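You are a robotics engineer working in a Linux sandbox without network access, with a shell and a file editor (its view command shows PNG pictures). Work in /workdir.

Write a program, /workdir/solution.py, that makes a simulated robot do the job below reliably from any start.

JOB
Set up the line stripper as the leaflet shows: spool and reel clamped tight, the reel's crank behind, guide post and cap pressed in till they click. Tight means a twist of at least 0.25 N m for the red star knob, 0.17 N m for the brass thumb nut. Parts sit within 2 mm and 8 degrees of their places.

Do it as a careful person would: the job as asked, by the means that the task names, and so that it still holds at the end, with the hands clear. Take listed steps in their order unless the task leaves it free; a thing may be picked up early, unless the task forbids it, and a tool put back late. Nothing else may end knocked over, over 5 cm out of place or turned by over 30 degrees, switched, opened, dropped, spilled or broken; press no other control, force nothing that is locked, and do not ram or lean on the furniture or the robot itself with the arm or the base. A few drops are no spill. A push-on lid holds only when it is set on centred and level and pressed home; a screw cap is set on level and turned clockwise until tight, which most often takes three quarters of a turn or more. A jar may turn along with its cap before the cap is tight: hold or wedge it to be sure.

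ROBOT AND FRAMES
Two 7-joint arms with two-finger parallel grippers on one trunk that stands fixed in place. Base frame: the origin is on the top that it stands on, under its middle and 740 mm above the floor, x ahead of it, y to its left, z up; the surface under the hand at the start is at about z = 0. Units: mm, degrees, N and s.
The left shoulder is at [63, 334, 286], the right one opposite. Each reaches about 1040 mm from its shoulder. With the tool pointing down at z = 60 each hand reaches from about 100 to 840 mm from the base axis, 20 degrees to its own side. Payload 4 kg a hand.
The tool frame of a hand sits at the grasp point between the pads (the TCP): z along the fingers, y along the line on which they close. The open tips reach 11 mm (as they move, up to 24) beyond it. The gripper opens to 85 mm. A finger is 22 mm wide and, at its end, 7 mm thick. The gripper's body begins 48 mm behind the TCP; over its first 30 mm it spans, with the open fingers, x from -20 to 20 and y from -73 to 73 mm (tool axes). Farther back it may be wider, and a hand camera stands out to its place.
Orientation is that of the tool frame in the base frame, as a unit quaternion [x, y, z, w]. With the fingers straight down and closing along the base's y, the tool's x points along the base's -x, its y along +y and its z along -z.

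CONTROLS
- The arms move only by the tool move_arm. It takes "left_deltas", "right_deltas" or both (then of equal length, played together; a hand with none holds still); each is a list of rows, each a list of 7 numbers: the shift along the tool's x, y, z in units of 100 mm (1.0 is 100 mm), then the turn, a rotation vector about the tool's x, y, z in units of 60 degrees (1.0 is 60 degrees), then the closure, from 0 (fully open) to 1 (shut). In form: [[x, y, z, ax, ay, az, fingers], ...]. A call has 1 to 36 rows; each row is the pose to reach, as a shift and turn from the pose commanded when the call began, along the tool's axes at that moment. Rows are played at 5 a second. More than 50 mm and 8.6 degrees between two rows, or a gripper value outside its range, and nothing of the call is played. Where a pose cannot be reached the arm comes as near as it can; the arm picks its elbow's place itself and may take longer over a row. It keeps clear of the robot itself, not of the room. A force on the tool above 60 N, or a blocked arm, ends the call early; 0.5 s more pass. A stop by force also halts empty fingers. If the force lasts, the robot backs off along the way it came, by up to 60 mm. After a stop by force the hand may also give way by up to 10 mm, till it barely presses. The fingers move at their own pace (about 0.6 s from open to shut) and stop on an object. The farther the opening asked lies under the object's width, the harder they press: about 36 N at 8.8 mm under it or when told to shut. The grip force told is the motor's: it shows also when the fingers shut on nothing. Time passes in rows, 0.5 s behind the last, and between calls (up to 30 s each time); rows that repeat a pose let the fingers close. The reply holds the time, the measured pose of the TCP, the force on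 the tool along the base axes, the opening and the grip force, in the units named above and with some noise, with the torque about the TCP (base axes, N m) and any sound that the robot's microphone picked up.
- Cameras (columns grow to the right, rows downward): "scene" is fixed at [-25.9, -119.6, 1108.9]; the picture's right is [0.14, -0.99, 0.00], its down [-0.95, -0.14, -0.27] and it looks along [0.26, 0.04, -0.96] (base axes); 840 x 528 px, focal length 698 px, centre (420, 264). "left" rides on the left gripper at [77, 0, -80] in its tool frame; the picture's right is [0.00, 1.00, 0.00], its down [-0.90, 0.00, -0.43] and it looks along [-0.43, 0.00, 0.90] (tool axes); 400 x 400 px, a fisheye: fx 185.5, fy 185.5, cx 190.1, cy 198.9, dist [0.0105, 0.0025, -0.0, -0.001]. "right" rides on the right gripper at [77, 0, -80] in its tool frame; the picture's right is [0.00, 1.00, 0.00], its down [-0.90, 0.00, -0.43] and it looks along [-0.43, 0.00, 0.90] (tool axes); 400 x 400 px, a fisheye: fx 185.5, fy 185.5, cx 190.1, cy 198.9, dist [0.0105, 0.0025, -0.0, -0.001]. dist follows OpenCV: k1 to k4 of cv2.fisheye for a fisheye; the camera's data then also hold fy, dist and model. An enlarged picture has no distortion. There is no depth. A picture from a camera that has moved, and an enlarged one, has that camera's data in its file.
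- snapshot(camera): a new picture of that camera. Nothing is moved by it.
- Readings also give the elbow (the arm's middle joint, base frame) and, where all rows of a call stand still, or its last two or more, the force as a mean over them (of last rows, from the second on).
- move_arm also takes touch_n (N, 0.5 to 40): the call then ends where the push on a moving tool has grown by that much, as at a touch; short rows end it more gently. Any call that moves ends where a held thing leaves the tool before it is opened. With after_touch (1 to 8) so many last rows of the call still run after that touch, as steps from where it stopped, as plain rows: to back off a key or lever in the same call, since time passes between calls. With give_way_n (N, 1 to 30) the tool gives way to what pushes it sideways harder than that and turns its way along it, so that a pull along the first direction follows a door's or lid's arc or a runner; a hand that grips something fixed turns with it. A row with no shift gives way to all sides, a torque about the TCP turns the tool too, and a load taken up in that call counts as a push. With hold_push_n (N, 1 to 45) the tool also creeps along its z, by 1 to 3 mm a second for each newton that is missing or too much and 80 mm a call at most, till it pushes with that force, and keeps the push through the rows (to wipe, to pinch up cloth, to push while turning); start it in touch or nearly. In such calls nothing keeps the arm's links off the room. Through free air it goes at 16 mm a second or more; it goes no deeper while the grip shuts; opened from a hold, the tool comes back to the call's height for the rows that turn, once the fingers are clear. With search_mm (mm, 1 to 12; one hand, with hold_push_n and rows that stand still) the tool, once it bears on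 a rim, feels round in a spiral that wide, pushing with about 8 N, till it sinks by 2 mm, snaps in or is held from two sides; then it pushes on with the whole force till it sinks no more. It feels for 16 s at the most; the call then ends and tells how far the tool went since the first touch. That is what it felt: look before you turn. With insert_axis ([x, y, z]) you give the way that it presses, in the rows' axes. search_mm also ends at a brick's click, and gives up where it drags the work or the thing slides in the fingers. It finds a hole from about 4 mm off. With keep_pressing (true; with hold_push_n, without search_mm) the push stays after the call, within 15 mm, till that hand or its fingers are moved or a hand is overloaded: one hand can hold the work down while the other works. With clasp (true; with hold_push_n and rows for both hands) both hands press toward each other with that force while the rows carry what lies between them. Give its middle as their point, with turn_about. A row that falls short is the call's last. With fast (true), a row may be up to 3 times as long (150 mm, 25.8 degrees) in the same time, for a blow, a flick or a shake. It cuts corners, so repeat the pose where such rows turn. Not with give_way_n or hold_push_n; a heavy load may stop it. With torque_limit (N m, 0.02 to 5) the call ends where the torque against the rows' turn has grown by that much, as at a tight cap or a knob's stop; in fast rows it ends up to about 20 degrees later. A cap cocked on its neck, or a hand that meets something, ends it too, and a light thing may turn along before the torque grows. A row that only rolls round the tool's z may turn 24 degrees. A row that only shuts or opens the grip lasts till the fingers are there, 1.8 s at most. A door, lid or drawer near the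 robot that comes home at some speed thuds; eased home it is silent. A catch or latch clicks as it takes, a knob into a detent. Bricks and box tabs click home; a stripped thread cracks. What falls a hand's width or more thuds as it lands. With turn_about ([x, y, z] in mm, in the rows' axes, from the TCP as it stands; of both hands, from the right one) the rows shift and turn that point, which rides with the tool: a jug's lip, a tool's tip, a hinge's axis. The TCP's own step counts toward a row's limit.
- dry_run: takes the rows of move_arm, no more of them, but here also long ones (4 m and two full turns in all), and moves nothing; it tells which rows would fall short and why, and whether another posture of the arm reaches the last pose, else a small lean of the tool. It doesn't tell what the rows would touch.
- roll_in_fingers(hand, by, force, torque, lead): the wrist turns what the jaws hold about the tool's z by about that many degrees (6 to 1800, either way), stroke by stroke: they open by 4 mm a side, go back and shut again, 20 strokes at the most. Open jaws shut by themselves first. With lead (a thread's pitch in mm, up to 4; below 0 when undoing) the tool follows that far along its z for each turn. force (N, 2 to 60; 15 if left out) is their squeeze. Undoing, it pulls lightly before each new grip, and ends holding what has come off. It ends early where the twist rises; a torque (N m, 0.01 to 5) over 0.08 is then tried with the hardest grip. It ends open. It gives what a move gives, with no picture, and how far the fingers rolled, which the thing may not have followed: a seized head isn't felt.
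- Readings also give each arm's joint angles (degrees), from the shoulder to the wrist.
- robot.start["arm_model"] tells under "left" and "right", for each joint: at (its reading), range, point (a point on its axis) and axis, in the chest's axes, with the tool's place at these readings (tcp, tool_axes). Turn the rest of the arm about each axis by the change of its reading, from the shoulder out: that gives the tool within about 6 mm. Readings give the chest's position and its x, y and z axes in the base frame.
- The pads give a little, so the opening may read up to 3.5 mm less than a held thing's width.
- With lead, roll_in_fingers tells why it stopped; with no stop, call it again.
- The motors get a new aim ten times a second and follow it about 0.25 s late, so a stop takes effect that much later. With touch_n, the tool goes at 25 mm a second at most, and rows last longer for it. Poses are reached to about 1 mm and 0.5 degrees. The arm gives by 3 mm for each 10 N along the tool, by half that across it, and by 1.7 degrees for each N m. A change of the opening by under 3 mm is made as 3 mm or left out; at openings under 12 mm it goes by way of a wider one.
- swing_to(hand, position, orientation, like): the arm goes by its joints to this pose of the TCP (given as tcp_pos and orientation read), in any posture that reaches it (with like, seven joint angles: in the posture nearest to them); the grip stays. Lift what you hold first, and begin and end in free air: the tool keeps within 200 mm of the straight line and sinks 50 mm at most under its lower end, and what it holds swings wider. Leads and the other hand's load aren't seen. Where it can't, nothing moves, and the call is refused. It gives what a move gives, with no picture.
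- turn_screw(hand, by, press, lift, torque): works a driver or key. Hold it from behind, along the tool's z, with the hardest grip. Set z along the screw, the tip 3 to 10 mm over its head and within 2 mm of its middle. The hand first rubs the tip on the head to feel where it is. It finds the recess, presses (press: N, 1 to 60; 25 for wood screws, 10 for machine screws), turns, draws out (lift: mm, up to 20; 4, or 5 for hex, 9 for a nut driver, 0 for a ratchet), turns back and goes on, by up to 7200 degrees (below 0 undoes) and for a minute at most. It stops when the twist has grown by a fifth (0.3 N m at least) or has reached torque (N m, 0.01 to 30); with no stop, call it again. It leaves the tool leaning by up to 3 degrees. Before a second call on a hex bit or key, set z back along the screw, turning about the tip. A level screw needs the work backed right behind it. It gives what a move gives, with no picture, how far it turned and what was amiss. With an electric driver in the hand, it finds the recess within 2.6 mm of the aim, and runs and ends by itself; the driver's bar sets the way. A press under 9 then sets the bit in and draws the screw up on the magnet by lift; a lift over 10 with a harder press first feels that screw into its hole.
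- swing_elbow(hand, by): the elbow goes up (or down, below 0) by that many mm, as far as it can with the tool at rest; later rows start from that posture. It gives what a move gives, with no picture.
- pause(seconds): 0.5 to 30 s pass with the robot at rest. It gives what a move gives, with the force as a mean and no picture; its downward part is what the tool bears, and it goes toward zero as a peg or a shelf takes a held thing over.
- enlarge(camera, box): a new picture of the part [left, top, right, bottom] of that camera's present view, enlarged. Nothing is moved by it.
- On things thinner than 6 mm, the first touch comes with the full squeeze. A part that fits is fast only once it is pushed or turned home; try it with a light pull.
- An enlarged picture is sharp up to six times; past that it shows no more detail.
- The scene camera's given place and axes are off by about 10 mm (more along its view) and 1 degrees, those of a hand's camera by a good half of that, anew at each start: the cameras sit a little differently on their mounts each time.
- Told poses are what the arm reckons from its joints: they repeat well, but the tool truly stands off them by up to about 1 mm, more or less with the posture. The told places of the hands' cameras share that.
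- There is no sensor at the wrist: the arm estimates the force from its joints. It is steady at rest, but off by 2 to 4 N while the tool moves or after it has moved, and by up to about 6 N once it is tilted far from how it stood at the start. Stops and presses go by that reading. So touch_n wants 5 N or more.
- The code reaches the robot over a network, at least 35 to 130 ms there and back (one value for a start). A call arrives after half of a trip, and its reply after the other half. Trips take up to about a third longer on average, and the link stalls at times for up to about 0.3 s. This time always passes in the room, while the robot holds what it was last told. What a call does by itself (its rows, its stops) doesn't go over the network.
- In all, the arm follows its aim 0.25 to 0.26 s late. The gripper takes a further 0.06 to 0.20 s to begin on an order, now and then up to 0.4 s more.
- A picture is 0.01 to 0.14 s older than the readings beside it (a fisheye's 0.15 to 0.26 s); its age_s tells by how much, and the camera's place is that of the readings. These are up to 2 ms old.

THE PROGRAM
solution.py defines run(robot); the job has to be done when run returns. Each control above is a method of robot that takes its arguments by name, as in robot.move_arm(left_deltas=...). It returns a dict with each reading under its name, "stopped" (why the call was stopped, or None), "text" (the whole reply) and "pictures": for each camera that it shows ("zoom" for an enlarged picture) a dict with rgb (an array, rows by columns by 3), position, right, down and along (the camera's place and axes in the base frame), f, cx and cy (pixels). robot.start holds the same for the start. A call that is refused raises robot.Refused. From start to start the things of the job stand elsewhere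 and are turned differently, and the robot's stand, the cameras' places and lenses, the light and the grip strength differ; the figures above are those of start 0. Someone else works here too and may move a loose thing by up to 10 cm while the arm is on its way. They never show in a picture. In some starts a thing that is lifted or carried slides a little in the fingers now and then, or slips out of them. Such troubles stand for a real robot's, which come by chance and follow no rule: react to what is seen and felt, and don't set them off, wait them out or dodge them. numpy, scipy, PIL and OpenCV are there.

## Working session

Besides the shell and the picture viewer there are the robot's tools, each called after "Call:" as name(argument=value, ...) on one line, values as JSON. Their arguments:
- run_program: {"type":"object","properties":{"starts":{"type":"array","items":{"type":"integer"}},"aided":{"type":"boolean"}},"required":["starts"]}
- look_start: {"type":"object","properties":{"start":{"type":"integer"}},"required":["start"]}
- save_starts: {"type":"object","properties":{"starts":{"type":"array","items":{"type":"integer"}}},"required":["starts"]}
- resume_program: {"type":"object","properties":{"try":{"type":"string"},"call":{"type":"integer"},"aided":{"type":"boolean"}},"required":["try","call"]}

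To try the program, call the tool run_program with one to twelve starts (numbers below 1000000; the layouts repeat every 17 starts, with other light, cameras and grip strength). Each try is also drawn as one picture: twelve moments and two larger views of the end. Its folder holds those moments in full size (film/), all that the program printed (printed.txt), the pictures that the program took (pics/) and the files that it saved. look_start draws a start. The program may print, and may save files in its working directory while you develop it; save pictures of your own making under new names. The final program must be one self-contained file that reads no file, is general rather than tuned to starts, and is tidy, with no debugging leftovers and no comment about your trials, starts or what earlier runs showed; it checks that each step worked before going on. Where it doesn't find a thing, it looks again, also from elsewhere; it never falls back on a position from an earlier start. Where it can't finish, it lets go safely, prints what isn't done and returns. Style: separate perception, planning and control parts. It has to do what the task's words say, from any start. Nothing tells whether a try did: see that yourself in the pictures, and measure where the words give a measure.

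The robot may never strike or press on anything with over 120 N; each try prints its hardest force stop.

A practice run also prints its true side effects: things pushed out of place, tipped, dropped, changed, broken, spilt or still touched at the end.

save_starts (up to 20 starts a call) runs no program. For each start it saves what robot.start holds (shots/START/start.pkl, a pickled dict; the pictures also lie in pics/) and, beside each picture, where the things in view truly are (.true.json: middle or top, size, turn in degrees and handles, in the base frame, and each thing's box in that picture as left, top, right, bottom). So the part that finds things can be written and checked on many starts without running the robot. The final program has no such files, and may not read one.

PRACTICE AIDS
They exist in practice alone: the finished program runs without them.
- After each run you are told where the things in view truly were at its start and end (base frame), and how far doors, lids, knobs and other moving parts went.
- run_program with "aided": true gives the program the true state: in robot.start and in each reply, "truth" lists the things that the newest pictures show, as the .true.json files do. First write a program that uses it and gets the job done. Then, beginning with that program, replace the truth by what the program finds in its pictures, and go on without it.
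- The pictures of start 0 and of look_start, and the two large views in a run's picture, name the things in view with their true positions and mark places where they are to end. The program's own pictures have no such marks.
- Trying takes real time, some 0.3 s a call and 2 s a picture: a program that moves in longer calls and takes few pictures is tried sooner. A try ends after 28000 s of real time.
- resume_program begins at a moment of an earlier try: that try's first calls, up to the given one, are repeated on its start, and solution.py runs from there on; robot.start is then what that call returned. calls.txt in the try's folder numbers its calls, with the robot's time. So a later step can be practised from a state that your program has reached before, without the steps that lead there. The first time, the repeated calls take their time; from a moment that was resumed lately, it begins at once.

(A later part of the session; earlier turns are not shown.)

```bash
cd /workdir && cat src/b_models.py src/c_cameras.py
```

```text
# ======================================================================================
# Models: the stripper, its parts, the furniture and the robot
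# ======================================================================================

SHAFT, SOCKET, CRADLE = (0, 155), (45, 50), (-25, -105)
STUDS = ((-25, -23), (-25, -187))
BASE_HEIGHT = 12

STRIPPER = Shape(
    joined([box(59.5, (96, 214), (12, 55.5)), box(80, (-230, 225), (0, 12)),
            cylinder(14.5, (55, 59.6), SHAFT), box(6, (149, 161), (59, 148)), cylinder(5, (147, 171), SHAFT, 1),
            cylinder(14, (12, 36), SOCKET), box((-49, -1), (-220, 10), (12, 22)),
            box((-41, -9), (-41.5, 5), (22, 28)), box((-41, -9), (-215, -168.5), (22, 28)),
            box((-41, -37.5), (-135, -75), (22, 28)), box((-12.5, -9), (-135, -75), (22, 28)),
            *(cylinder(3, (28, 47), stud, 1) for stud in STUDS)]),
    "brass", 6, 360, (Hole(15.4, (*SOCKET, 36)),), painted=(0,))
LEAFLET = Shape(box(1, 210, (0, 297)).moved(pose((-96, 0, 4.5), pitch=30)), "white", 12, 360)
WIDE_BOARD = Shape(box(125, 100, (0, 10)), "wood", 8, 180)
NARROW_BOARD = Shape(box(28, 105, (0, 10)) + cylinder(12, (10, 30), (0, 70)), "wood", 5, 360)

UNSEEN = Shape(box(415, 600, (0, 130)), "white", 100)    # stands for the parts until they are found

POST_HOLDER = (0, 70, 12.5)
LEAFLET_STAND = box((0, 100), 210, (0, 100)) + box(98, 210, (0, 20))

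# The stripper is fixed to its bench. In its frame: the bench's top, the walls and the bench next to it.
BENCH = ((-300, -600, 0), (415, 600, 0))
ROOM = joined([box(900, 1500, (-100, 0)), box((412, 600), 1500, (0, 1500)),
               box(900, (-800, -598), (0, 1500)), box(415, (640, 1200), (0, 130)),
               box((195, 415), (640, 1200), (0, 280))])
UNKNOWN_ROOM = box(2000, 2000, (-100, 270)) + box(900, (-800, -440), (0, 1500))


@dataclass(frozen=True)
class Handle:
    """Where a part may be pinched: along a stretch of a line parallel to its z axis."""
    width: float
    z: tuple
    yaws: tuple = tuple(range(0, 360, 15))
    lines: tuple = (0,)         # where across the pads it touches them
    cost: float = 0


@dataclass(eq=False)
class Kind:
    """A kind of part, and how it goes onto the stripper."""
    name: str
    shape: Shape
    handles: list
    entry: float                # how far above its seat it first meets the stripper
    reversible: bool = False    # the same both ways up
    slant: float = 20           # how far the fingers may lean while it is fitted
    stays_up: float = 0         # how far above its seat it rests until it is pressed or screwed
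    lead: float = 0             # of its thread
    tight: float = 0            # the twist that it needs, N m
    clicks: bool = False


def star_knob():
    lobe = cylinder(5.2, (4, 15.5), (16.7, 0)) + box((6, 16.7), 5.2, (4, 15.5))
    return cylinder(11, (0, 16)) + joined(lobe.moved(pose(yaw=yaw)) for yaw in range(0, 360, 60))


def braid_reel():
    half = drum(41.5, (26, 32), (0, 56)) + drum(38.5, (32, 37), (0, 56)) + drum(2.6, (-26, 26), (35, 44))
    crank = joined([drum(8.3, (37, 49), (-6, 45)), box(6, (49, 52), 22.5).moved(pose((3, 0, 59), pitch=34)),
                    drum(8.6, (52, 73.5), (16, 79), 2)])
    return joined([drum(26.8, (-26, 26), (0, 56)), box(62, 11.5, (0, 6)), box(13, 26, (88, 95.5)),
                   half, half.moved(pose(yaw=180)), crank])


QUARTERS = (0, 90, 180, 270)
PLATE = Kind("silver drive plate", Shape(cylinder(28, (0, 10), bevel=1), "white", 3, 90, through(12.6, 10, True)),
             [Handle(56, (0, 10))], entry=111, reversible=True, slant=40)
SPOOL = Kind("cream take-up spool",
             Shape(joined([cylinder(52, (0, 4.5)), cylinder(25, (4, 65)), cylinder(52, (64.5, 69)),
                           cylinder(16.8, (69, 80))]), "cream", 4, 90, through(12.6, 80, True)),
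             [Handle(34, (69, 80)), Handle(50, (5, 30), cost=8), Handle(50, (39, 64), cost=8)], entry=101)
DISC = Kind("black clamp disc", Shape(cylinder(28, (0, 10), bevel=1), "black", 3, 0, through(13.3, 10)),
            [Handle(56, (0, 10))], entry=21, reversible=True)
KNOB = Kind("red star knob", Shape(star_knob(), "red", 2.5, 60, through(10.5, 16)),
            [Handle(39.5, (4, 15.5), tuple(range(0, 360, 60)), (-8, 8)),
             Handle(43.8, (4, 15.5), tuple(range(30, 360, 60)), cost=12)],
            entry=11, stays_up=9, lead=1.5, tight=0.25)
POST = Kind("steel guide post",
            Shape(joined([cylinder(6, (0, 18)), cylinder(8, (18, 72)), cylinder(3.5, (71, 105), bevel=1)]),
                  "steel", 3, sunk=18),
            [Handle(16, (46, 72))], entry=18, slant=50, stays_up=1.5, clicks=True)
ROLLER = Kind("brass guide roller",
              Shape(joined([cylinder(15, (0, 8)), cylinder(12, (8, 12)), cylinder(15, (12, 20))]),
                    "brass", 2, 0, through(10, 20)),
              [Handle(30, (0, 20))], entry=33, reversible=True)
CAP = Kind("blue roller cap",
           Shape(cylinder(9, (0, 13)) + cylinder(7, (13, 15)), "blue", 1.5, 0, (Hole(8.4, (0, 0, 0), below=True),)),
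           [Handle(18, (0, 13))], entry=11, stays_up=1.5, clicks=True)
REEL = Kind("small braid reel", Shape(braid_reel(), "green", 4, 360, painted=(0,)),
            [Handle(26, (86, 95.5), (90, 270))], entry=7)
CLAMP = Kind("black foot clamp", Shape(box(28, 11, (0, 10)), "black", 2.5, 180, through(9, 10)),
             [Handle(22, (0, 10), (0, 180)), Handle(56, (0, 10), (90, 270), cost=5)], entry=19, reversible=True)
NUT = Kind("brass thumb nut", Shape(cylinder(12.1, (4, 14)) + cylinder(7, (0, 4)), "brass", 2, 0, through(6.6, 14)),
           [Handle(25, (4, 14))], entry=9, stays_up=7, lead=1.0, tight=0.17)

# The leaflet's steps: each part, and its seat in the stripper's frame.
STEPS = ((PLATE, pose((*SHAFT, 60))), (SPOOL, pose((*SHAFT, 70))), (DISC, pose((*SHAFT, 150))),
         (KNOB, pose((*SHAFT, 160))), (POST, pose((*SOCKET, 18))), (ROLLER, pose((*SOCKET, 90.6))),
         (CAP, pose((*SOCKET, 112.3))), (REEL, pose((*CRADLE, 22), -90)),
         *((CLAMP, pose((*stud, 28), -90)) for stud in STUDS),
         *((NUT, pose((*stud, 38))) for stud in STUDS))

SHOULDERS = {"left": np.array([60.0, 330.0, 286.0]), "right": np.array([60.0, -330.0, 286.0])}
SIDES = {"left": 1, "right": -1}
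UPPER_ARM, FOREARM, HAND_LENGTH, FULL_OPENING = 421.0, 314.0, 309.5, 85.0
TRUNK = joined([*(cylinder(52, (0, 340), shoulder[:2]) for shoulder in SHOULDERS.values()),
                cylinder(55, (0, 100), (-5, 0)), box((-130, 65), 30, (95, 125)), box((-130, 20), 30, (125, 900))])


def tip_reach(opening):
    """How far the fingertips stand beyond the TCP at this opening."""
    return np.sqrt(57.5 ** 2 - (opening / 2 - 5.7) ** 2) - 33.0


@lru_cache(maxsize=None)
def hand_solids(opening):
    """The hand in the tool frame, as (solids, the room to be kept round them) from the tips back."""
    def link(half_width, start, end):
        along = np.subtract(end, start)
        return box(half_width, (-4, length(along) + 4), 6).moved(pose((0, *start), roll=bearing(along)))

    def both(solids):
        return solids + solids.moved(pose(yaw=180))

    y, tip = opening / 2, tip_reach(opening)
    swing = np.arcsin(37 / 57.5) - np.arcsin((y - 5.7) / 57.5) - 0.126
    elbow = (30.6 + 31.8 * np.cos(swing), -83.5 + 31.8 * np.sin(swing))
    inner, outer = (y + 7.5, tip - 44.5), (y + 25.5, tip - 51)
    pads = box(11, (y, y + 7), (tip - 37.5, tip))
    links = joined([box(7.5, (y + 7, y + 12), (tip - 44, tip - 6)), link(19, (13.2, -77.5), inner),
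                    link(13, inner, outer), link(13, outer, elbow), link(13, elbow, (30.6, -83.5))])
    body = joined([box(15, 27, (-70, -48)), box(15, 42, (-98, -70)), cylinder(40, (-230, -98)),
                   box((-57, -33), 17, (-120, -82)), box(14, 15, 13).moved(pose((81, 0, -98), pitch=-25)),
                   box((37, 68), 8, (-126, -106)), box((37, 79), 48, (-165, -132))])
    return (both(pads), 1.0), (both(links), 0.3), (body, 5.0)


@lru_cache(maxsize=None)
def hand_points(opening):
    """For each piece of the hand: points all over it, their middle and radius, and the room to be kept."""
    def surface(halves, is_round, step):
        if is_round:
            return face_points(halves, True, step).points
        points = grid(*(np.linspace(-half, half, int(2 * half / step) + 2) for half in halves))
        return points[np.isclose(np.abs(points), halves).any(axis=1)]

    pieces = []
    for (solids, margin), step in zip(hand_solids(opening), (6, 10, 13)):
        points = np.concatenate([apply(frame, surface(halves, is_round, step))
                                 for frame, halves, is_round, _ in solids])
        middle = (points.min(axis=0) + points.max(axis=0)) / 2
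        pieces.append((points, middle, length(points - middle).max(), margin))
    return pieces


@dataclass(eq=False)
class Thing:
    shape: Shape
    frame: np.ndarray
    kind: Kind = None
    fitted: bool = False
    handled: bool = False       # it was set down by a hand, so it is known which way up it is
    missed: tuple = ()          # the tool's poses in grasps that have failed on it

    @property
    def middle(self):
        return apply(self.frame, self.shape.middle)

    @property
    def solids(self):
        return self.shape.solids.moved(self.frame)


class World:
    """What has been found so far, and where."""

    def __init__(self, things=()):
        self.things = list(things)

    @property
    def stripper(self):
        return next((thing for thing in self.things if thing.shape is STRIPPER), None)

    def without(self, *things):
        return World(thing for thing in self.things if thing not in things)

    def loose(self, kind=None):
        return [thing for thing in self.things
                if thing.kind and not thing.fitted and kind in (None, thing.kind)]

    def has_part_at(self, point):
        return any(thing.kind and length(thing.middle - point) < 8 for thing in self.things)

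    def seats(self, kind):
        return [self.stripper.frame @ seat for other, seat in STEPS if other is kind]

    def when_due(self, kind):
        """This world, with the seats filled that come before those of this kind."""
        earlier = itertools.takewhile(lambda step: step[0] is not kind, STEPS)
        return World(self.things + [Thing(other.shape, self.stripper.frame @ seat) for other, seat in earlier])

    @property
    def ground(self):
        """What a part may lie on, apart from the bench."""
        return joined(thing.solids for thing in self.things if not thing.kind)

    @property
    def screens(self):
        """All that may stand between a camera and a thing."""
        return TRUNK + joined(thing.solids for thing in self.things)

    @property
    def obstacles(self):
        """All that a hand has to keep clear of."""
        room = ROOM.moved(self.stripper.frame) if self.stripper else UNKNOWN_ROOM
        stands = (LEAFLET_STAND.moved(thing.frame) for thing in self.things if thing.shape is LEAFLET)
        return joined([self.screens, room, *stands])

# ======================================================================================
# Perception: cameras and their calibration
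# ======================================================================================

CAMERA_PLACE = np.array([77.0, 0.0, -80.0])
WIDE_TILES = ((-0.45, -0.35, 0.5), (0.45, -0.35, 0.5))    # middle and half width, on the plane at depth 1
# The ranges of the logarithms of red over green, of blue over green and of lightness.
COLOURS = {"white": ((-0.06, 0.06), (-0.06, 0.09), (-0.9, 1)), "cream": ((-0.05, 0.08), (-0.3, -0.06), (-1.3, 1)),
           "black": ((-0.075, 0.12), (-0.15, 0.13), (-9, -0.5)), "steel": ((-0.06, 0.12), (-0.17, 0.08), (-1.6, 1)),
           "brass": ((0.0, 0.6), (-9, -0.46), (-9, 1)), "wood": ((0.09, 0.32), (-0.5, -0.18), (-9, 1)),
           "red": ((0.38, 9), (-0.25, 0.2), (-9, 1)), "blue": ((-9, -0.26), (0.35, 9), (-9, 1)),
           "green": ((-9, -0.35), (-9, -0.15), (-9, 1))}


class Camera:
    """A hand's camera. Its correction is how it truly sits, seen from where it is told to sit."""

    def __init__(self, robot, hand):
        self.robot, self.hand = robot, hand
        self.lens = robot.snapshot(camera=hand)["pictures"][hand]
        self.correction = pose()
        self.balance = np.ones(3)

    def _pixels(self, spots):
        lens = self.lens
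        matrix = np.array([[lens["f"], 0, lens["cx"]], [0, lens["fy"], lens["cy"]], [0, 0, 1.0]])
        return cv2.fisheye.distortPoints(spots[None], matrix, np.array(lens["dist"], float))[0]

    def _enlarge(self, across, down, half, screen):
        spots = np.array([across, down]) + half * np.array([(-1.0, 0), (1, 0), (0, -1), (0, 1)])
        pixels = np.clip(self._pixels(spots), 0, len(self.lens["rgb"]))
        reply = self.robot.enlarge(camera=self.hand, box=[*pixels.min(axis=0).tolist(), *pixels.max(axis=0).tolist()])
        return View(reply["pictures"]["zoom"], self, screen)

    def wide(self, screen):
        return [self._enlarge(*tile, screen) for tile in WIDE_TILES]

    def close(self, tool, point, radius, screen):
        mount = pose(CAMERA_PLACE, pitch=-25.5) @ pose(yaw=90) @ self.correction
        sight = apply(inverse(tool @ mount), point)
        half = np.clip(radius * length(sight) / sight[2] ** 2, 0.17, 0.7)
        return self._enlarge(*(sight[:2] / sight[2]), half, screen)


class View:
    """An enlarged picture. Its screen is the part of the robot that may have been in the way."""

    def __init__(self, picture, camera, screen):
        self.rgb = np.ascontiguousarray(picture["rgb"], np.uint8)
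        self.camera = camera
        self.screen = screen.only(screen.distances(picture["position"])[:, 0] > 15)
        self.told = pose(picture["position"])
        axes = np.transpose([picture["right"], picture["down"], picture["along"]])
        self.told[:3, :3] = Rotation.from_matrix(axes).as_matrix()
        self.focal = picture["f"]
        self.centre = np.array([picture["cx"], picture["cy"]]) - 0.25
        self.size = np.array(self.rgb.shape[1::-1])
        self._edge_fields = {}

    @property
    def frame(self):
        return self.told @ self.camera.correction

    @property
    def eye(self):
        return self.frame[:3, 3]

    def project(self, points):
        local = apply(inverse(self.frame), points)
        return local[..., :2] / np.maximum(local[..., 2:], 1.0) * self.focal + self.centre

    def sights(self, pixels):
        """The lines of sight through these pixels, in the camera's axes."""
        flat = (np.reshape(pixels, (-1, 2)) - self.centre) / self.focal
        return unit(np.c_[flat, np.ones(len(flat))])

    def shows(self, pixels, border=2):
        return ((pixels > border) & (pixels < self.size - 1 - border)).all(axis=-1)

    def scale(self, point):
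        """Pixels for each millimetre at that point."""
        return self.focal / max(apply(inverse(self.frame), point)[2], 1.0)

    def screens_before(self, point, radius, screens):
        return (screens + self.screen).near(np.linspace(point, self.eye, 14), radius + 20)

    def visible(self, samples, screens):
        samples = samples.facing(self.eye)
        samples = samples.only(self.shows(self.project(samples.points)))
        return samples.only(~screens.hide(self.eye, samples.points))

    @cached_property
    def shades(self):
        """The picture on a scale on which edges count alike in light and shadow."""
        return cv2.GaussianBlur(np.log(self.rgb + np.float32(24)), (0, 0), 0.6 + self.focal / 2500)

    @cached_property
    def tints(self):
        red, green, blue = cv2.split(np.log(cv2.GaussianBlur(np.float32(self.rgb * self.camera.balance), (0, 0), 1) + 8))
        return cv2.merge([red - green, blue - green, green - np.float32(np.log(255))])

    def mask(self, colour):
        lows, highs = np.array(COLOURS[colour], float).T.copy()
        return np.float32(cv2.inRange(self.tints, lows, highs) > 0)

    def edge_field(self, shrink):
        """The picture's edges at a smaller size: for each pixel, a vector at twice their angle."""
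        if shrink not in self._edge_fields:
            small = cv2.resize(self.shades, None, fx=1 / shrink, fy=1 / shrink, interpolation=cv2.INTER_AREA)
            x, y = cv2.Sobel(small, -1, 1, 0, scale=1 / 8), cv2.Sobel(small, -1, 0, 1, scale=1 / 8)
            xx, xy, yy = ((a * b).sum(axis=-1) for a, b in ((x, x), (x, y), (y, y)))
            field = np.dstack([xx - yy, 2 * xy]) / (xx + yy + 0.09 ** 2)[..., None]
            self._edge_fields[shrink] = cv2.GaussianBlur(field, (0, 0), 0.7)
        return self._edge_fields[shrink]

    @cached_property
    def features(self):
        sift = cv2.SIFT_create(nfeatures=500, contrastThreshold=0.015, enable_precise_upscale=True)
        spots, looks = sift.detectAndCompute(cv2.cvtColor(self.rgb, cv2.COLOR_RGB2GRAY), None)
        return self.sights([spot.pt for spot in spots]), looks


def matched_sights(views):
    """Rows of: two views' numbers, and their two lines of sight to the same spot."""
    matches = []
    for (i, first), (j, second) in itertools.combinations(enumerate(views), 2):
        (sights, looks), (other_sights, other_looks) = first.features, second.features
        if 30 < length(first.eye - second.eye) < 450 and min(len(sights), len(other_sights)) > 1:
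            matches += [(i, j, *sights[best.queryIdx], *other_sights[best.trainIdx])
                        for best, rival in cv2.BFMatcher().knnMatch(looks, other_looks, k=2)
                        if best.distance < 0.7 * rival.distance]
    return np.array(matches)


def calibrate(views):
    """Corrects the cameras' mounts so that lines of sight to the same spot meet."""
    cameras = list(dict.fromkeys(view.camera for view in views))
    owners = [cameras.index(view.camera) for view in views]
    told = np.array([view.told for view in views])

    def misses(values, matches):
        frames = told @ np.array([twist(six[:3], six[3:]) for six in values.reshape(-1, 6)])[owners]
        first, second = frames[matches[:, 0].astype(int)], frames[matches[:, 1].astype(int)]
        a = np.einsum("nij,nj->ni", first[:, :3, :3], matches[:, 2:5])
        b = np.einsum("nij,nj->ni", second[:, :3, :3], matches[:, 5:8])
        normal, base = np.cross(a, b), second[:, :3, 3] - first[:, :3, 3]
        sine = length(normal) + 1e-9
        ranges = np.array([(np.cross(base, sight) * normal).sum(axis=1) for sight in (b, a)]) / sine ** 2
        in_pixels = (base * normal).sum(axis=1) / sine / length(ranges.T) * views[0].focal
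        return in_pixels, (sine > 0.12) & (ranges > 170).all(axis=0) & (ranges < 900).all(axis=0)

    def errors(values, matches, scale):
        miss = misses(values, matches)[0]
        return np.r_[np.sign(miss) * scale * np.sqrt(np.log1p((miss / scale) ** 2)), 0.02 * values]

    values, matches = np.zeros(6 * len(cameras)), matched_sights(views)
    miss, plausible = misses(values, matches)
    matches = matches[plausible & (np.abs(miss) < 20)]
    for scale in (4, 1.5, 0.5, 0.3):
        values = least_squares(errors, values, args=(matches, scale), x_scale="jac", max_nfev=15).x
    for camera, six in zip(cameras, values.reshape(-1, 6)):
        camera.correction = twist(six[:3], six[3:])


def white_balance(views):
    """The gains that make the brightest things in the views, white paper and white paint, neutral."""
    pixels = np.concatenate([cv2.resize(view.rgb, (80, 80), interpolation=cv2.INTER_AREA) for view in views])
    pixels = pixels[pixels.max(axis=-1) < 248].astype(float)
    brightest = pixels[pixels.min(axis=1) >= np.percentile(pixels.min(axis=1), 92)]
    return np.median(brightest[:, 1:2] / brightest, axis=0)
```

```bash
cd /workdir && cat src/d_finding.py
```

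```text
# ======================================================================================
# Perception: fitting shapes to pictures
# ======================================================================================


def sample(image, pixels):
    pixels = np.ascontiguousarray(pixels, np.float32)
    return cv2.remap(image, pixels, None, cv2.INTER_LINEAR, borderMode=cv2.BORDER_REPLICATE)


def outline(view, edges):
    """Where the edges lie in the picture, and which way is across them."""
    pixels = view.project(edges.points)
    along = unit(view.project(edges.points + 0.1 * edges.tangents) - pixels)
    return pixels, along[:, ::-1] * (-1, 1)


def edge_evidence(view, edges, pivot, reach):
    """For each edge sample: the places across it, in mm, of the three clearest edges within the reach;
    how clear they are; and how far the sample moves for each shift and turn about the pivot."""
    pixels, across = outline(view, edges)
    scale = view.scale(pivot)
    count = int(reach * scale) + 4
    steps = np.arange(-count, count + 1)
    lines = pixels[:, None] + steps[:, None] * across[:, None]
    sideways = across[:, None, ::-1] * (1, -1) * max(1.0, 0.4 * scale)
    profiles = sum(sample(view.shades, lines + shift * sideways) for shift in (-1, 0, 1)) / 3
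    slope = length(np.gradient(profiles, axis=1))
    before, here, after = slope[:, :-2], slope[:, 1:-1], slope[:, 2:]
    peaks = np.where((here > before) & (here >= after), here, 0)
    places = steps[1:-1] + np.clip((after - before) / (4 * here - 2 * before - 2 * after + 1e-9), -0.5, 0.5)
    clearest = np.argsort(-peaks, axis=1)[:, :3]
    places, peaks = (np.take_along_axis(values, clearest, axis=1) for values in (places, peaks))
    moves = np.stack([((view.project(edges.points + axis) - pixels) * across).sum(axis=1) for axis in np.eye(3)], 1)
    turns = np.radians(np.cross(edges.points - pivot, moves))
    return (places / scale, peaks ** 2 / (peaks ** 2 + 0.05 ** 2), np.c_[moves, turns] / scale,
            np.full(len(pixels), np.hypot(0.3, 0.5 / scale)))


def colour_match(shape, frame, view, screens):
    """How well the shape's colour fills its outline and ends there, and what share of the shape shows."""
    front = shape.skin.at_most(300).moved(frame).facing(view.eye)
    front = front.only(~shape.solids.moved(frame).hide(view.eye, front.points))
    skin = view.visible(front, screens)
    weights = (unit(view.eye - skin.points) * skin.first).sum(axis=1)
    if len(weights) < 3:
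        return 0.0, 1e-9
    pixels, ways = view.project(apply(frame, shape.edges.points)), heading(np.arange(0, 360, 20))[:, :2]
    around = pixels[(pixels @ ways.T).argmax(axis=0)] + ways * (2 + 1.5 * view.scale(frame[:3, 3]))
    mask = view.mask(shape.colour)
    inside = np.average(sample(mask, [view.project(skin.points)])[0], weights=weights)
    return min(1.0, 0.25 + inside) * (1 - 0.25 * sample(mask, [around]).mean()), len(weights) / len(front.points)


@dataclass
class Fit:
    shape: Shape
    frame: np.ndarray
    score: float = 0.0          # how far the pictures bear out the shape's edges and colour, from 0 to 1

    @property
    def middle(self):
        return apply(self.frame, self.shape.middle)

    def __lt__(self, other):
        return self.score < other.score


def fit(shape, frame, views, screens, slack, doubt=(30, 30, 30, 20, 20, 20), axes=np.eye(3)):
    """Moves a shape by about the slack at most, until its edges lie on those of the pictures.

    The doubt tells how far it may be expected to shift along and turn about the given axes.
    """
    to_axes = np.kron(np.eye(2), axes.T)
    stiffness = to_axes.T @ np.diag(8.0 / np.square(doubt)) @ to_axes
    screens = [view.screens_before(apply(frame, shape.middle), shape.radius, screens) for view in views]
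    total, samples = np.zeros(6), shape.edges.at_most(1200)
    for width in slack * np.array([0.6, 0.3, 0.12, 0, 0]):
        pivot, solids, edges = apply(frame, shape.middle), shape.solids.moved(frame), samples.moved(frame)
        seen = [(view, view.visible(edges, solids + others)) for view, others in zip(views, screens)]
        evidence = [edge_evidence(view, part, pivot, 2 * width + 0.6) for view, part in seen if len(part.points) > 8]
        if not evidence:
            return Fit(shape, frame)
        places, clearness, motion, noise = (np.concatenate(field) for field in zip(*evidence))
        step = np.zeros(6)
        for share in (1, 1, 0.8, 0.65, 0.5):
            blur = np.hypot(share * width, noise)
            votes = clearness * np.exp(-0.5 * ((places - (motion @ step)[:, None]) / blur[:, None]) ** 2)
            support = votes.sum(axis=1)
            aims = (votes * places).sum(axis=1) / (support + 1e-9)
            weighted = motion.T * support / (support + 0.4) / blur ** 2
            step = np.linalg.solve(weighted @ motion + stiffness, weighted @ aims - stiffness @ total)
        if not shape.period:
            step[3:] -= frame[:3, 2] * (step[3:] @ frame[:3, 2])
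        total += step
        frame = twist(pivot + step[:3], step[3:]) @ pose(-pivot) @ frame
    matches, shares = zip(*(colour_match(shape, frame, *pair) for pair in zip(views, screens)))
    in_sight = min(1.0, 1.7 * max(shares))
    return Fit(shape, frame, float(votes.max(axis=1).mean() * np.average(matches, weights=shares) * in_sight))


# ======================================================================================
# Perception: searching for things
# ======================================================================================

LEVELS = (10, 12, 22, 28, 56)       # the heights of the faces on which a part may lie
CLEAR, SURE, LIKELY, POSSIBLE = 0.55, 0.45, 0.35, 0.15     # scores of a fit
LEVEL_MOVES = (30, 30, 0.01, 0.001, 0.001, 20)
UPRIGHT_MOVES = (30, 30, 30, 0.001, 0.001, 20)
TILTS = ((15, 30, 45, 60), (75, 90, 105), (120, 135, 150, 165, 180))    # leaning, on the side, upside down
ASKEW = [pose(yaw=yaw) for yaw in range(-16, 17, 2)]


def best_views(views, points, screens, count):
    """Some views that show these points well, from different sides."""
    middle = points.mean(axis=0)
    worth = {}
    for view in views:
        shown = points[view.shows(view.project(points))]
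        if len(shown):
            before = view.screens_before(middle, length(points - middle).max(), screens)
            worth[view] = (np.sum(~before.hide(view.eye, shown)) / len(points)) ** 2 * view.scale(middle) ** 0.5
    chosen = []
    while len(chosen) < count and max(worth.values(), default=0) > 0:
        chosen.append(max(worth, key=worth.get))
        sight = chosen[-1].eye - middle
        worth = {view: value * min(1, 0.5 + angle_between(view.eye - middle, sight) / 50)
                 for view, value in worth.items() if view not in chosen}
    return chosen


def scan(shape, attitudes, spots, views, screens, pitch):
    """Tries the shape in each attitude at each spot: its heart over the spot, its lowest point level with it.
    Gives the best placing for each attitude."""
    middle = np.append(spots[:, :2].mean(axis=0), spots[:, 2].max())
    edges = shape.edges.at_most(250 + 20 * len(shape.solids.frames))
    screens = [view.screens_before(middle, 1.5 * shape.radius, screens) for view in views]
    placings = []
    for attitude in attitudes:
        frame = shifted(attitude, middle - (*apply(attitude, shape.heart)[:2], shape.lowest(attitude)))
        heart, solids, moved = apply(frame, shape.heart), shape.solids.moved(frame), edges.moved(frame)
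        scores, count = np.zeros(len(spots)), 10
        for view, others in zip(views, screens):
            pixels, across = outline(view, view.visible(moved, solids + others))
            if len(pixels):
                shrink = max(1, round(pitch * view.scale(heart) / 2))
                shifts = view.project(heart + spots - middle) - view.project(heart)
                field = sample(view.edge_field(shrink), (pixels + 0.5) / shrink - 0.5 + shifts[:, None] / shrink)
                doubled = np.c_[across[:, 0] ** 2 - across[:, 1] ** 2, 2 * across[:, 0] * across[:, 1]]
                scores += field.reshape(len(spots), -1) @ np.float32(doubled.ravel())
                count += len(pixels)
        placings.append(Fit(shape, shifted(frame, spots[scores.argmax()] - middle), scores.max() / count))
    return sorted(placings, reverse=True)


def search_pitch(shape):
    return float(np.clip(shape.radius / 12, 2, 6))


def upright_attitudes(shape):
    step = np.degrees(1.6 * search_pitch(shape) / shape.radius) * (3 if shape.period == 90 else 1)
    return [pose(yaw=yaw) for yaw in spread(shape.period / 2, step)]


def tilted_attitudes(shape, tilts):
    spins = {0: (0,), 60: (0, 15, 30, 45), 90: (0, 30, 60), 180: (0, 90), 360: QUARTERS}[shape.period]
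    step = np.degrees(2 * search_pitch(shape) / shape.radius)
    return [pose(yaw=yaw, pitch=tilt) @ pose(yaw=spin) for tilt in tilts for spin in spins
            for yaw in spread(180, step / (np.sin(np.radians(tilt)) + 0.02 if shape.period in (0, 90) else 1))]


def coloured_patches(shape, area, views, screens, ground=Solids(), height=None):
    """Patches of spots within the area (two corners) where the shape's colour shows, the clearest first."""
    pitch, size = search_pitch(shape), length(shape.skin.points - shape.heart).mean()
    xs, ys = (np.arange(low, high, 2 * pitch) for low, high in zip(area[0][:2], area[1][:2]))
    floor = grid(xs, ys, [0])
    floor[:, 2] = ground.heights(floor, LEVELS)
    points = floor + UP * (height or shape.skin.points[:, 2].max())
    sightings = []
    for view in views:
        pixels = view.project(points)
        shown = np.flatnonzero(view.shows(pixels))
        columns, rows = pixels[shown].round().astype(int).T
        sightings.append((shown, view.mask(shape.colour)[rows, columns]))
    shown, votes = (np.concatenate(field) for field in zip(*sightings))
    share = np.bincount(shown, votes, len(points)) / (np.bincount(shown, None, len(points)) + 0.3)
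    share[share < 0.2] = 0
    voted = np.flatnonzero(share)
    share[voted] *= ~screens.hide(points[voted] + UP * 300, points[voted] + UP * 5)
    share, around = (cv2.GaussianBlur(share.reshape(len(xs), -1), (0, 0), blur * size / pitch) for blur in (0.25, 0.8))
    peak = cv2.dilate(share, np.ones((2 * int(0.5 * size / pitch) + 1,) * 2))
    share = np.where((share > 0.1) & (share > 0.8 * peak), np.maximum(share - around, 0) + 0.1 * share, 0).ravel()
    patches = []
    while share.any():
        within = length((floor - floor[share.argmax()])[:, :2]) < 10 + 0.36 * shape.radius
        share[within] = 0
        levels = set(floor[within, 2]) - {0, 10, 12} | ({0, 5.5, 11} if floor[within, 2].min() < 15 else set())
        offsets = grid(spread(pitch, pitch), spread(pitch, pitch), sorted(levels) if len(ground.frames) else [0])
        patches.append((floor[within, None] * (1, 1, 0) + offsets).reshape(-1, 3))
    return patches


def settle(shape, attitudes, spots, views, screens, tries=2, doubt=(30, 30, 30, 20, 20, 20)):
    """The best fit of the shape that starts from one of these attitudes and spots."""
    pitch = search_pitch(shape)
    return max(fit(shape, placing.frame, views, screens, 1.6 * pitch, doubt)
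               for placing in scan(shape, attitudes, spots, views, screens, pitch)[:tries])


def find_flat(shape, attitudes, patches, views, screens):
    """Fits of a large thing that stands flat on the table, the best first."""
    fits = []
    for spots in patches:
        nominal = spots.mean(axis=0) + shape.edges.at_most(60).points - shape.heart * (1, 1, 0) + UP * 15
        fits.append(settle(shape, attitudes, spots, best_views(views, nominal, screens, 7), screens, doubt=LEVEL_MOVES))
    return sorted(fits, reverse=True)


def find_stripper(views):
    patches = coloured_patches(STRIPPER, ((0, -600), (750, 750)), views, TRUNK)[:3]
    return max(find_flat(STRIPPER, ASKEW, patches, views, TRUNK), default=Fit(STRIPPER, pose()))


def find_leaflet(stripper, views, screens):
    spots = apply(stripper, grid(np.arange(230, 330, 6), np.arange(-200, 200, 6), [4]))
    return find_flat(LEAFLET, ASKEW, [spots], views, screens)[0]


def find_boards(area, views, screens):
    boards = []
    for shape, count in ((WIDE_BOARD, 2), (NARROW_BOARD, 1)):
        taken = joined(box(125, 100, (0, 60)).moved(board.frame) for board in boards)
        patches = coloured_patches(shape, area, views, screens + taken)[:3 * count]
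        boards += distinct(find_flat(shape, upright_attitudes(shape), patches, views, screens))[:count]
    return boards


def distinct(fits):
    """The fits without those that lie within a better one."""
    kept = []
    for found in sorted(fits, reverse=True):
        if all(other.shape.solids.moved(other.frame).distance(found.middle)[0] > 3 for other in kept):
            kept.append(found)
    return kept


def resting(found, screens):
    """The fit, marked down if it sinks into the table or into another thing."""
    points = found.shape.edges.points[::3]
    points = apply(found.frame, points[points[:, 2] > found.shape.sunk - 0.1])
    depth = -min(screens.near(found.middle, found.shape.radius).distance(points).min(), points[:, 2].min())
    return Fit(found.shape, found.frame, found.score * float(np.interp(depth, (2.5, 6), (1, 0.3))))


def either_way(kind, found, views, screens):
    """The better of this fit and of the same turned over or, for the reel, turned round."""
    shape = kind.shape
    flips = [pose(yaw=180)] if kind is REEL else [] if kind.reversible else [pose(roll=180)]
    turned = [fit(shape, found.frame @ pose(shape.heart) @ flip @ pose(-shape.heart), views, screens, 3)
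              for flip in flips]
    return max(resting(option, screens) for option in [found] + turned)


def place_part(kind, spots, views, screens, any_attitude):
    """The best fit of a part at these spots."""
    shape = kind.shape
    options = [settle(shape, upright_attitudes(shape), spots, views, screens, tries=2 if shape.period else 1)]
    if any_attitude:
        options += [settle(shape, tilted_attitudes(shape, tilts), spots, views, screens)
                    for tilts in TILTS[:2 if kind.reversible else 3]]
    return either_way(kind, max(options, key=lambda option: resting(option, screens)), views, screens)


def find_parts(kind, count, area, views, world, any_attitude):
    """Fits for that many of the likeliest places of such a part in the area, the most certain first."""
    shape, screens, places = kind.shape, world.screens, []
    for spots in coloured_patches(shape, area, views, screens, world.ground)[:150]:
        nominal = spots.mean(axis=0) + shape.radius * 0.8 * heading(np.arange(0, 360, 45)) + UP * (shape.middle[2] + 12)
        chosen = best_views(views, nominal, screens, 4)
        placing = scan(shape, upright_attitudes(shape), spots, chosen[:2], screens, search_pitch(shape))[0]
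        places.append((resting(placing, screens).score + placing.score, spots, chosen))
    likeliest = sorted(range(len(places)), key=lambda number: -places[number][0])[:count]
    if any_attitude:
        likeliest = {*likeliest, *range(min(count, len(places)))}
    fits = [place_part(kind, *places[number][1:], screens, any_attitude) for number in likeliest]
    for board in world.things:
        if kind is POST and board.shape is NARROW_BOARD:
            frame = board.frame @ pose(POST_HOLDER)
            chosen = best_views(views, apply(frame, grid([0], [0], [30, 70, 100])), screens, 4)
            fits.append(fit(shape, frame, chosen, screens, 4))
    return [found for found in distinct(fits) if not world.has_part_at(found.middle)]


def refit(part, views, world):
    """The pose of a part that lies about where it is thought to, from close views."""
    shape, frame, screens = part.shape, part.frame, world.without(part).screens
    found = fit(shape, frame, views, screens, 4)
    if not (part.handled and found.score >= SURE):
        found = either_way(part.kind, found, views, screens)
        if found.score < CLEAR:
            offsets = spread(8 + 0.3 * shape.radius, search_pitch(shape))
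            middle = apply(frame, shape.heart) * (1, 1, 0)
            levels = {shape.lowest(frame), *world.ground.heights(middle + 3 * grid(offsets, offsets, [0]), LEVELS)}
            spots = middle + grid(offsets, offsets, sorted(levels))
            found = max(found, place_part(part.kind, spots, views, screens, True))
    return levelled(found, views, world.without(part))


def levelled(found, views, world):
    """A part that lies nearly level does so exactly, and right on a known face, if the views allow that."""
    shape = found.shape
    lean = lean_of(shape.resting_axis(found.frame))
    if length(lean) > 14:
        return found
    frame = twist(found.middle, -lean) @ pose(-found.middle) @ found.frame
    under = world.ground.heights(apply(frame, shape.edges.at_most(20).points), LEVELS)
    gap = min(shape.lowest(frame) - under, key=abs)
    options = [(frame, UPRIGHT_MOVES)]
    if abs(gap) < 3.6 and not (shape.sunk and tilt_of(frame) < 1):
        options.insert(0, (shifted(frame, -UP * gap), LEVEL_MOVES))
    for start, moves in options:
        level = fit(shape, start, views, world.screens, 2.5, moves)
        if level.score > 0.62 * found.score:
            return Fit(shape, level.frame, found.score)
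    return found


def fit_in_hand(shape, in_tool, tool, view, screens):
    """How a held part lies in the tool frame. The jaws let it slide along the pads and turn between them."""
    doubt = (20, 0.5, 20, 0.3, 15, 5)
    found = fit(shape, tool @ in_tool, [view], screens, 2.5, doubt, tool[:3, :3])
    if found.score < SURE:
        found = max(found, *(fit(shape, tool @ shifted(in_tool, slide), [view], screens, 4, doubt, tool[:3, :3])
                             for slide in grid((-4, 0, 4), [0], (-4, 0, 4, 8))))
    return Fit(shape, inverse(tool) @ found.frame, found.score)
```

```bash
cd /workdir && cat src/e_planning.py; 
```

```text
# ======================================================================================
# Planning: reach, clearance, routes and viewpoints
# ======================================================================================

FINGERS_DOWN = pose(roll=180)
WRIST_RANGE = (251.0, 724.0)
LINK_RADIUS = 55.0
AMPLE_ROOM = 20.0


def tool_down(at, yaw, pitch=0.0, roll=0.0):
    """A tool pose. Yaw is the bearing of the camera's side; a positive pitch swings the tips that way."""
    return pose(at, yaw) @ FINGERS_DOWN @ pose(pitch=pitch, roll=roll)


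def backed(tool, distance):
    return tool @ pose((0, 0, -distance))


def parking(hand, world):
    """Where an idle hand waits: high up, and well to the side of the stripper once that is found."""
    aside = 280.0
    if world.stripper:
        aside = max(SIDES[hand] * world.stripper.frame[1, 3] + 460, 480 if hand == "left" else 0)
    return tool_down((350, aside * SIDES[hand], 420), 0)


def wrist_of(tool):
    return tool[:3, 3] - HAND_LENGTH * tool[:3, 2]


def joints_of(hand, tool):
    """The posture with the elbow up: the shoulder's turn and pitch, the elbow's bend,
    the forearm's roll, the wrist's bend and the hand's roll."""
    def corner(side, other_side, opposite):
        return math.degrees(math.acos(max(-1, min(1, (side ** 2 + other_side ** 2 - opposite ** 2)
                                                  / (2 * side * other_side)))))

    x, y, z = wrist_of(tool) - SHOULDERS[hand]
    span, turn = math.hypot(x, y, z), bearing((x, y))
    pitch = bearing((z, math.hypot(x, y))) - corner(UPPER_ARM, span, FOREARM)
    bend = 180 - corner(UPPER_ARM, FOREARM, span)
    wrist = pose(yaw=turn, pitch=pitch + bend).T @ tool
    return np.array([turn, pitch, bend, bearing(wrist[:2, 2]), bearing((wrist[2, 2], math.hypot(*wrist[:2, 2]))),
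                     bearing((wrist[2, 0], -wrist[2, 1]))])


def elbow_at(hand, joints):
    return pose(SHOULDERS[hand], *joints[:2]) @ pose(UP * UPPER_ARM, 0, joints[2])


def tool_at(hand, joints):
    return elbow_at(hand, joints) @ pose(UP * FOREARM, *joints[3:5]) @ pose(UP * HAND_LENGTH, joints[5] + 180)


def swing_time(hand, start, goal):
    return float(np.abs(joints_of(hand, goal) - joints_of(hand, start)).max()) / 20


def reaches(hand, tool, slack=0.0):
    x, y, z = wrist_of(tool) - SHOULDERS[hand]
    if not WRIST_RANGE[0] - slack <= math.hypot(x, y, z) <= WRIST_RANGE[1] + slack or math.hypot(x, y) < 150 - slack:
        return False
    turn, _, _, twisted, bent, rolled = np.abs(joints_of(hand, tool))
    return max(turn - 125, twisted - 110, bent - 110, 8 - bent, rolled - 163) < slack


def drawn_in(hand, tool):
    """The pose shifted level, toward or away from the shoulder, until the wrist is within its range."""
    span = wrist_of(tool) - SHOULDERS[hand]
    allowed = np.clip(length(span), WRIST_RANGE[0] + 0.1, WRIST_RANGE[1] - 0.1)
    outward = span * (1, 1, 0)
    return shifted(tool, unit(outward) * np.sqrt(max(allowed ** 2 - span[2] ** 2, 0)) - outward)


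def arm_solids(hand, tool, opening=FULL_OPENING):
    def link(start, end):
        return cylinder(LINK_RADIUS, (-40, length(end - start) + 40)).moved(twist(start, lean_of(end - start)))

    elbow, wrist = elbow_at(hand, joints_of(hand, tool))[:3, 3], wrist_of(tool)
    return joined([link(SHOULDERS[hand], elbow), link(elbow, wrist), link(apply(tool, (0, 0, -240)), wrist),
                   *(solids.moved(tool) for solids, _ in hand_solids(round(opening)))])


@dataclass
class Load:
    """A part in a hand: its pose in the tool frame, its width there, where it lay, and how the camera last saw it."""
    part: Thing
    in_tool: np.ndarray
    width: float = 0.0
    origin: np.ndarray = None
    seen: Fit = None


@dataclass
class Route:
    """A straight way up, the stops of the swings across, and a straight way down."""
    up: list
    across: list
    down: list


class Space:
    """The room in which one arm moves while the other is parked."""

    def __init__(self, hand, world):
        other, = set(SIDES) - {hand}
        parked = parking(other, world)
        self.hand = hand
        self.obstacles = world.obstacles + arm_solids(other, parked) + cylinder(130, (-330, 60)).moved(parked)

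    def hand_room(self, tool, opening):
        """By how much the hand and its arm clear everything, up to what counts as ample."""
        wrist, elbow = wrist_of(tool), elbow_at(self.hand, joints_of(self.hand, tool))[:3, 3]
        links = np.r_[np.linspace(elbow, wrist, 6), [wrist + 60 * tool[:3, 2]]]
        room = min(self.obstacles.distance(links).min() - LINK_RADIUS - 5, AMPLE_ROOM)
        for points, middle, radius, margin in hand_points(round(opening)):
            near = self.obstacles.near(apply(tool, middle), radius + margin + room)
            if len(near.frames):
                room = min(room, near.distance(apply(tool, points)).min() - margin)
        return room

    def thing_room(self, shape, frame):
        near = self.obstacles.near(apply(frame, shape.middle), shape.radius + AMPLE_ROOM)
        return min(near.distance(apply(frame, shape.edges.points[::3])).min(), AMPLE_ROOM)

    def allows(self, tool, opening, room=0.0):
        return reaches(self.hand, tool) and self.hand_room(tool, opening) >= room

    def crowding(self, tools, opening, spare=0.0):
        """A cost that grows as the hand comes near things in these poses; infinite if it cannot take them."""
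        cost = 0.0
        for tool in tools:
            room = self.hand_room(tool, opening) - spare if reaches(self.hand, tool) else -1
            if room < 0:
                return np.inf
            cost += 4 / (1 + room)
        return cost

    def routes(self, start, goal, opening, load=None):
        """One route to the goal, else two by way of a pose in the open, else none."""
        direct = self.route(start, goal, opening, load)
        if direct:
            return [direct]
        for radius, turn in itertools.product((330, 480, 250), (-45, 0, -70)):
            turn *= SIDES[self.hand]
            stop = tool_down(SHOULDERS[self.hand] + radius * heading(turn) + UP * 30, turn)
            routes = [self.route(start, stop, opening, load), self.route(stop, goal, opening, load)]
            if all(routes):
                return routes
        return []

    def route(self, start, goal, opening, load=None):
        """The route that leads to the goal at the lowest safe height, or None."""
        ends = min(self.hand_room(tool, opening) for tool in (start, goal))
        lowest = min(start[2, 3], goal[2, 3])
        for room, height in itertools.product((18, 6), np.arange(lowest, max(lowest + 1, 460), 20)):
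            up, down = (self._ascent(tool, height) for tool in (start, goal))
            first, last = (joints_of(self.hand, leg[-1]) for leg in (up, down))
            swings = int(np.abs(last - first)[:3].max() / 50) + 1
            steps = int(np.abs(last - first) @ (0.3, 0.3, 0.3, 0.15, 0.15, 0.08) / swings) + 1
            across = [tool_at(self.hand, joints) for joints in np.linspace(first, last, swings * steps + 1)]
            if (self._passable(across, opening, load, room)
                    and self._passable(up[1:] + down[1:], opening, None, min(0, ends - 1))):
                return Route(up, across[steps::steps], down[::-1])
        return None

    def _passable(self, tools, opening, load, room):
        return all(reaches(self.hand, tool, slack=5) and self.hand_room(tool, opening) >= room
                   and (load is None or self.thing_room(load.part.shape, tool @ load.in_tool) >= room)
                   for tool in tools)

    def _ascent(self, tool, height):
        rise = max(height - tool[2, 3], 0)
        steps = np.linspace(0, rise, int(np.ceil(rise / 25)) + 1)[1:]
        return [tool] + [drawn_in(self.hand, shifted(tool, UP * step)) for step in steps]


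def calibration_poses(hand):
    """Poses high over the middle of the table, turned and tilted differently."""
    side = SIDES[hand]
    return [tool_down((x, y * side, z), yaw * side, pitch, roll * side) for x, y, z, yaw, pitch, roll in (
        (400, 200, 330, 40, 8, 0), (410, 140, 320, -10, 28, 0), (420, 40, 320, -40, -8, 12),
        (380, 170, 320, -95, 28, 0), (330, 60, 330, -165, 0, 0), (420, 130, 320, -170, 12, -18))]


def viewpoint(space, screens, point, radius, distance, start, earlier=()):
    """The cost of, and a pose for, seeing the point: near the start, and unlike the earlier eyes."""
    options = []
    for yaw, pitch, aside, stretch in itertools.product(range(0, 360, 20), (0, -20, 20), (5, 25), (1, 1.3, 1.7)):
        tool = tool_down((0, 0, 0), yaw, pitch)
        sight = (tool @ pose(pitch=-aside))[:3, 2]
        tool[:3, 3] = point - stretch * distance * sight - tool[:3, :3] @ CAMERA_PLACE
        likeness = sum(max(0, 50 - angle_between(sight, point - eye)) for eye in earlier)
        way = 0.7 * swing_time(space.hand, start, tool)
        options.append((way + likeness / 2 + abs(pitch) / 20 + 10 * (stretch - 1), tool))
    spots = point + radius * np.r_[heading(np.arange(0, 360, 45)), [UP * 0]]
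    best = (np.inf, None)
    for cost, tool in sorted(options, key=lambda option: option[0]):
        if cost >= best[0]:
            break
        if space.allows(tool, FULL_OPENING, AMPLE_ROOM):
            cost += 25 * screens.hide(apply(tool, CAMERA_PLACE), spots).mean()
            best = min(best, (cost, tool), key=lambda option: option[0])
    return best
```

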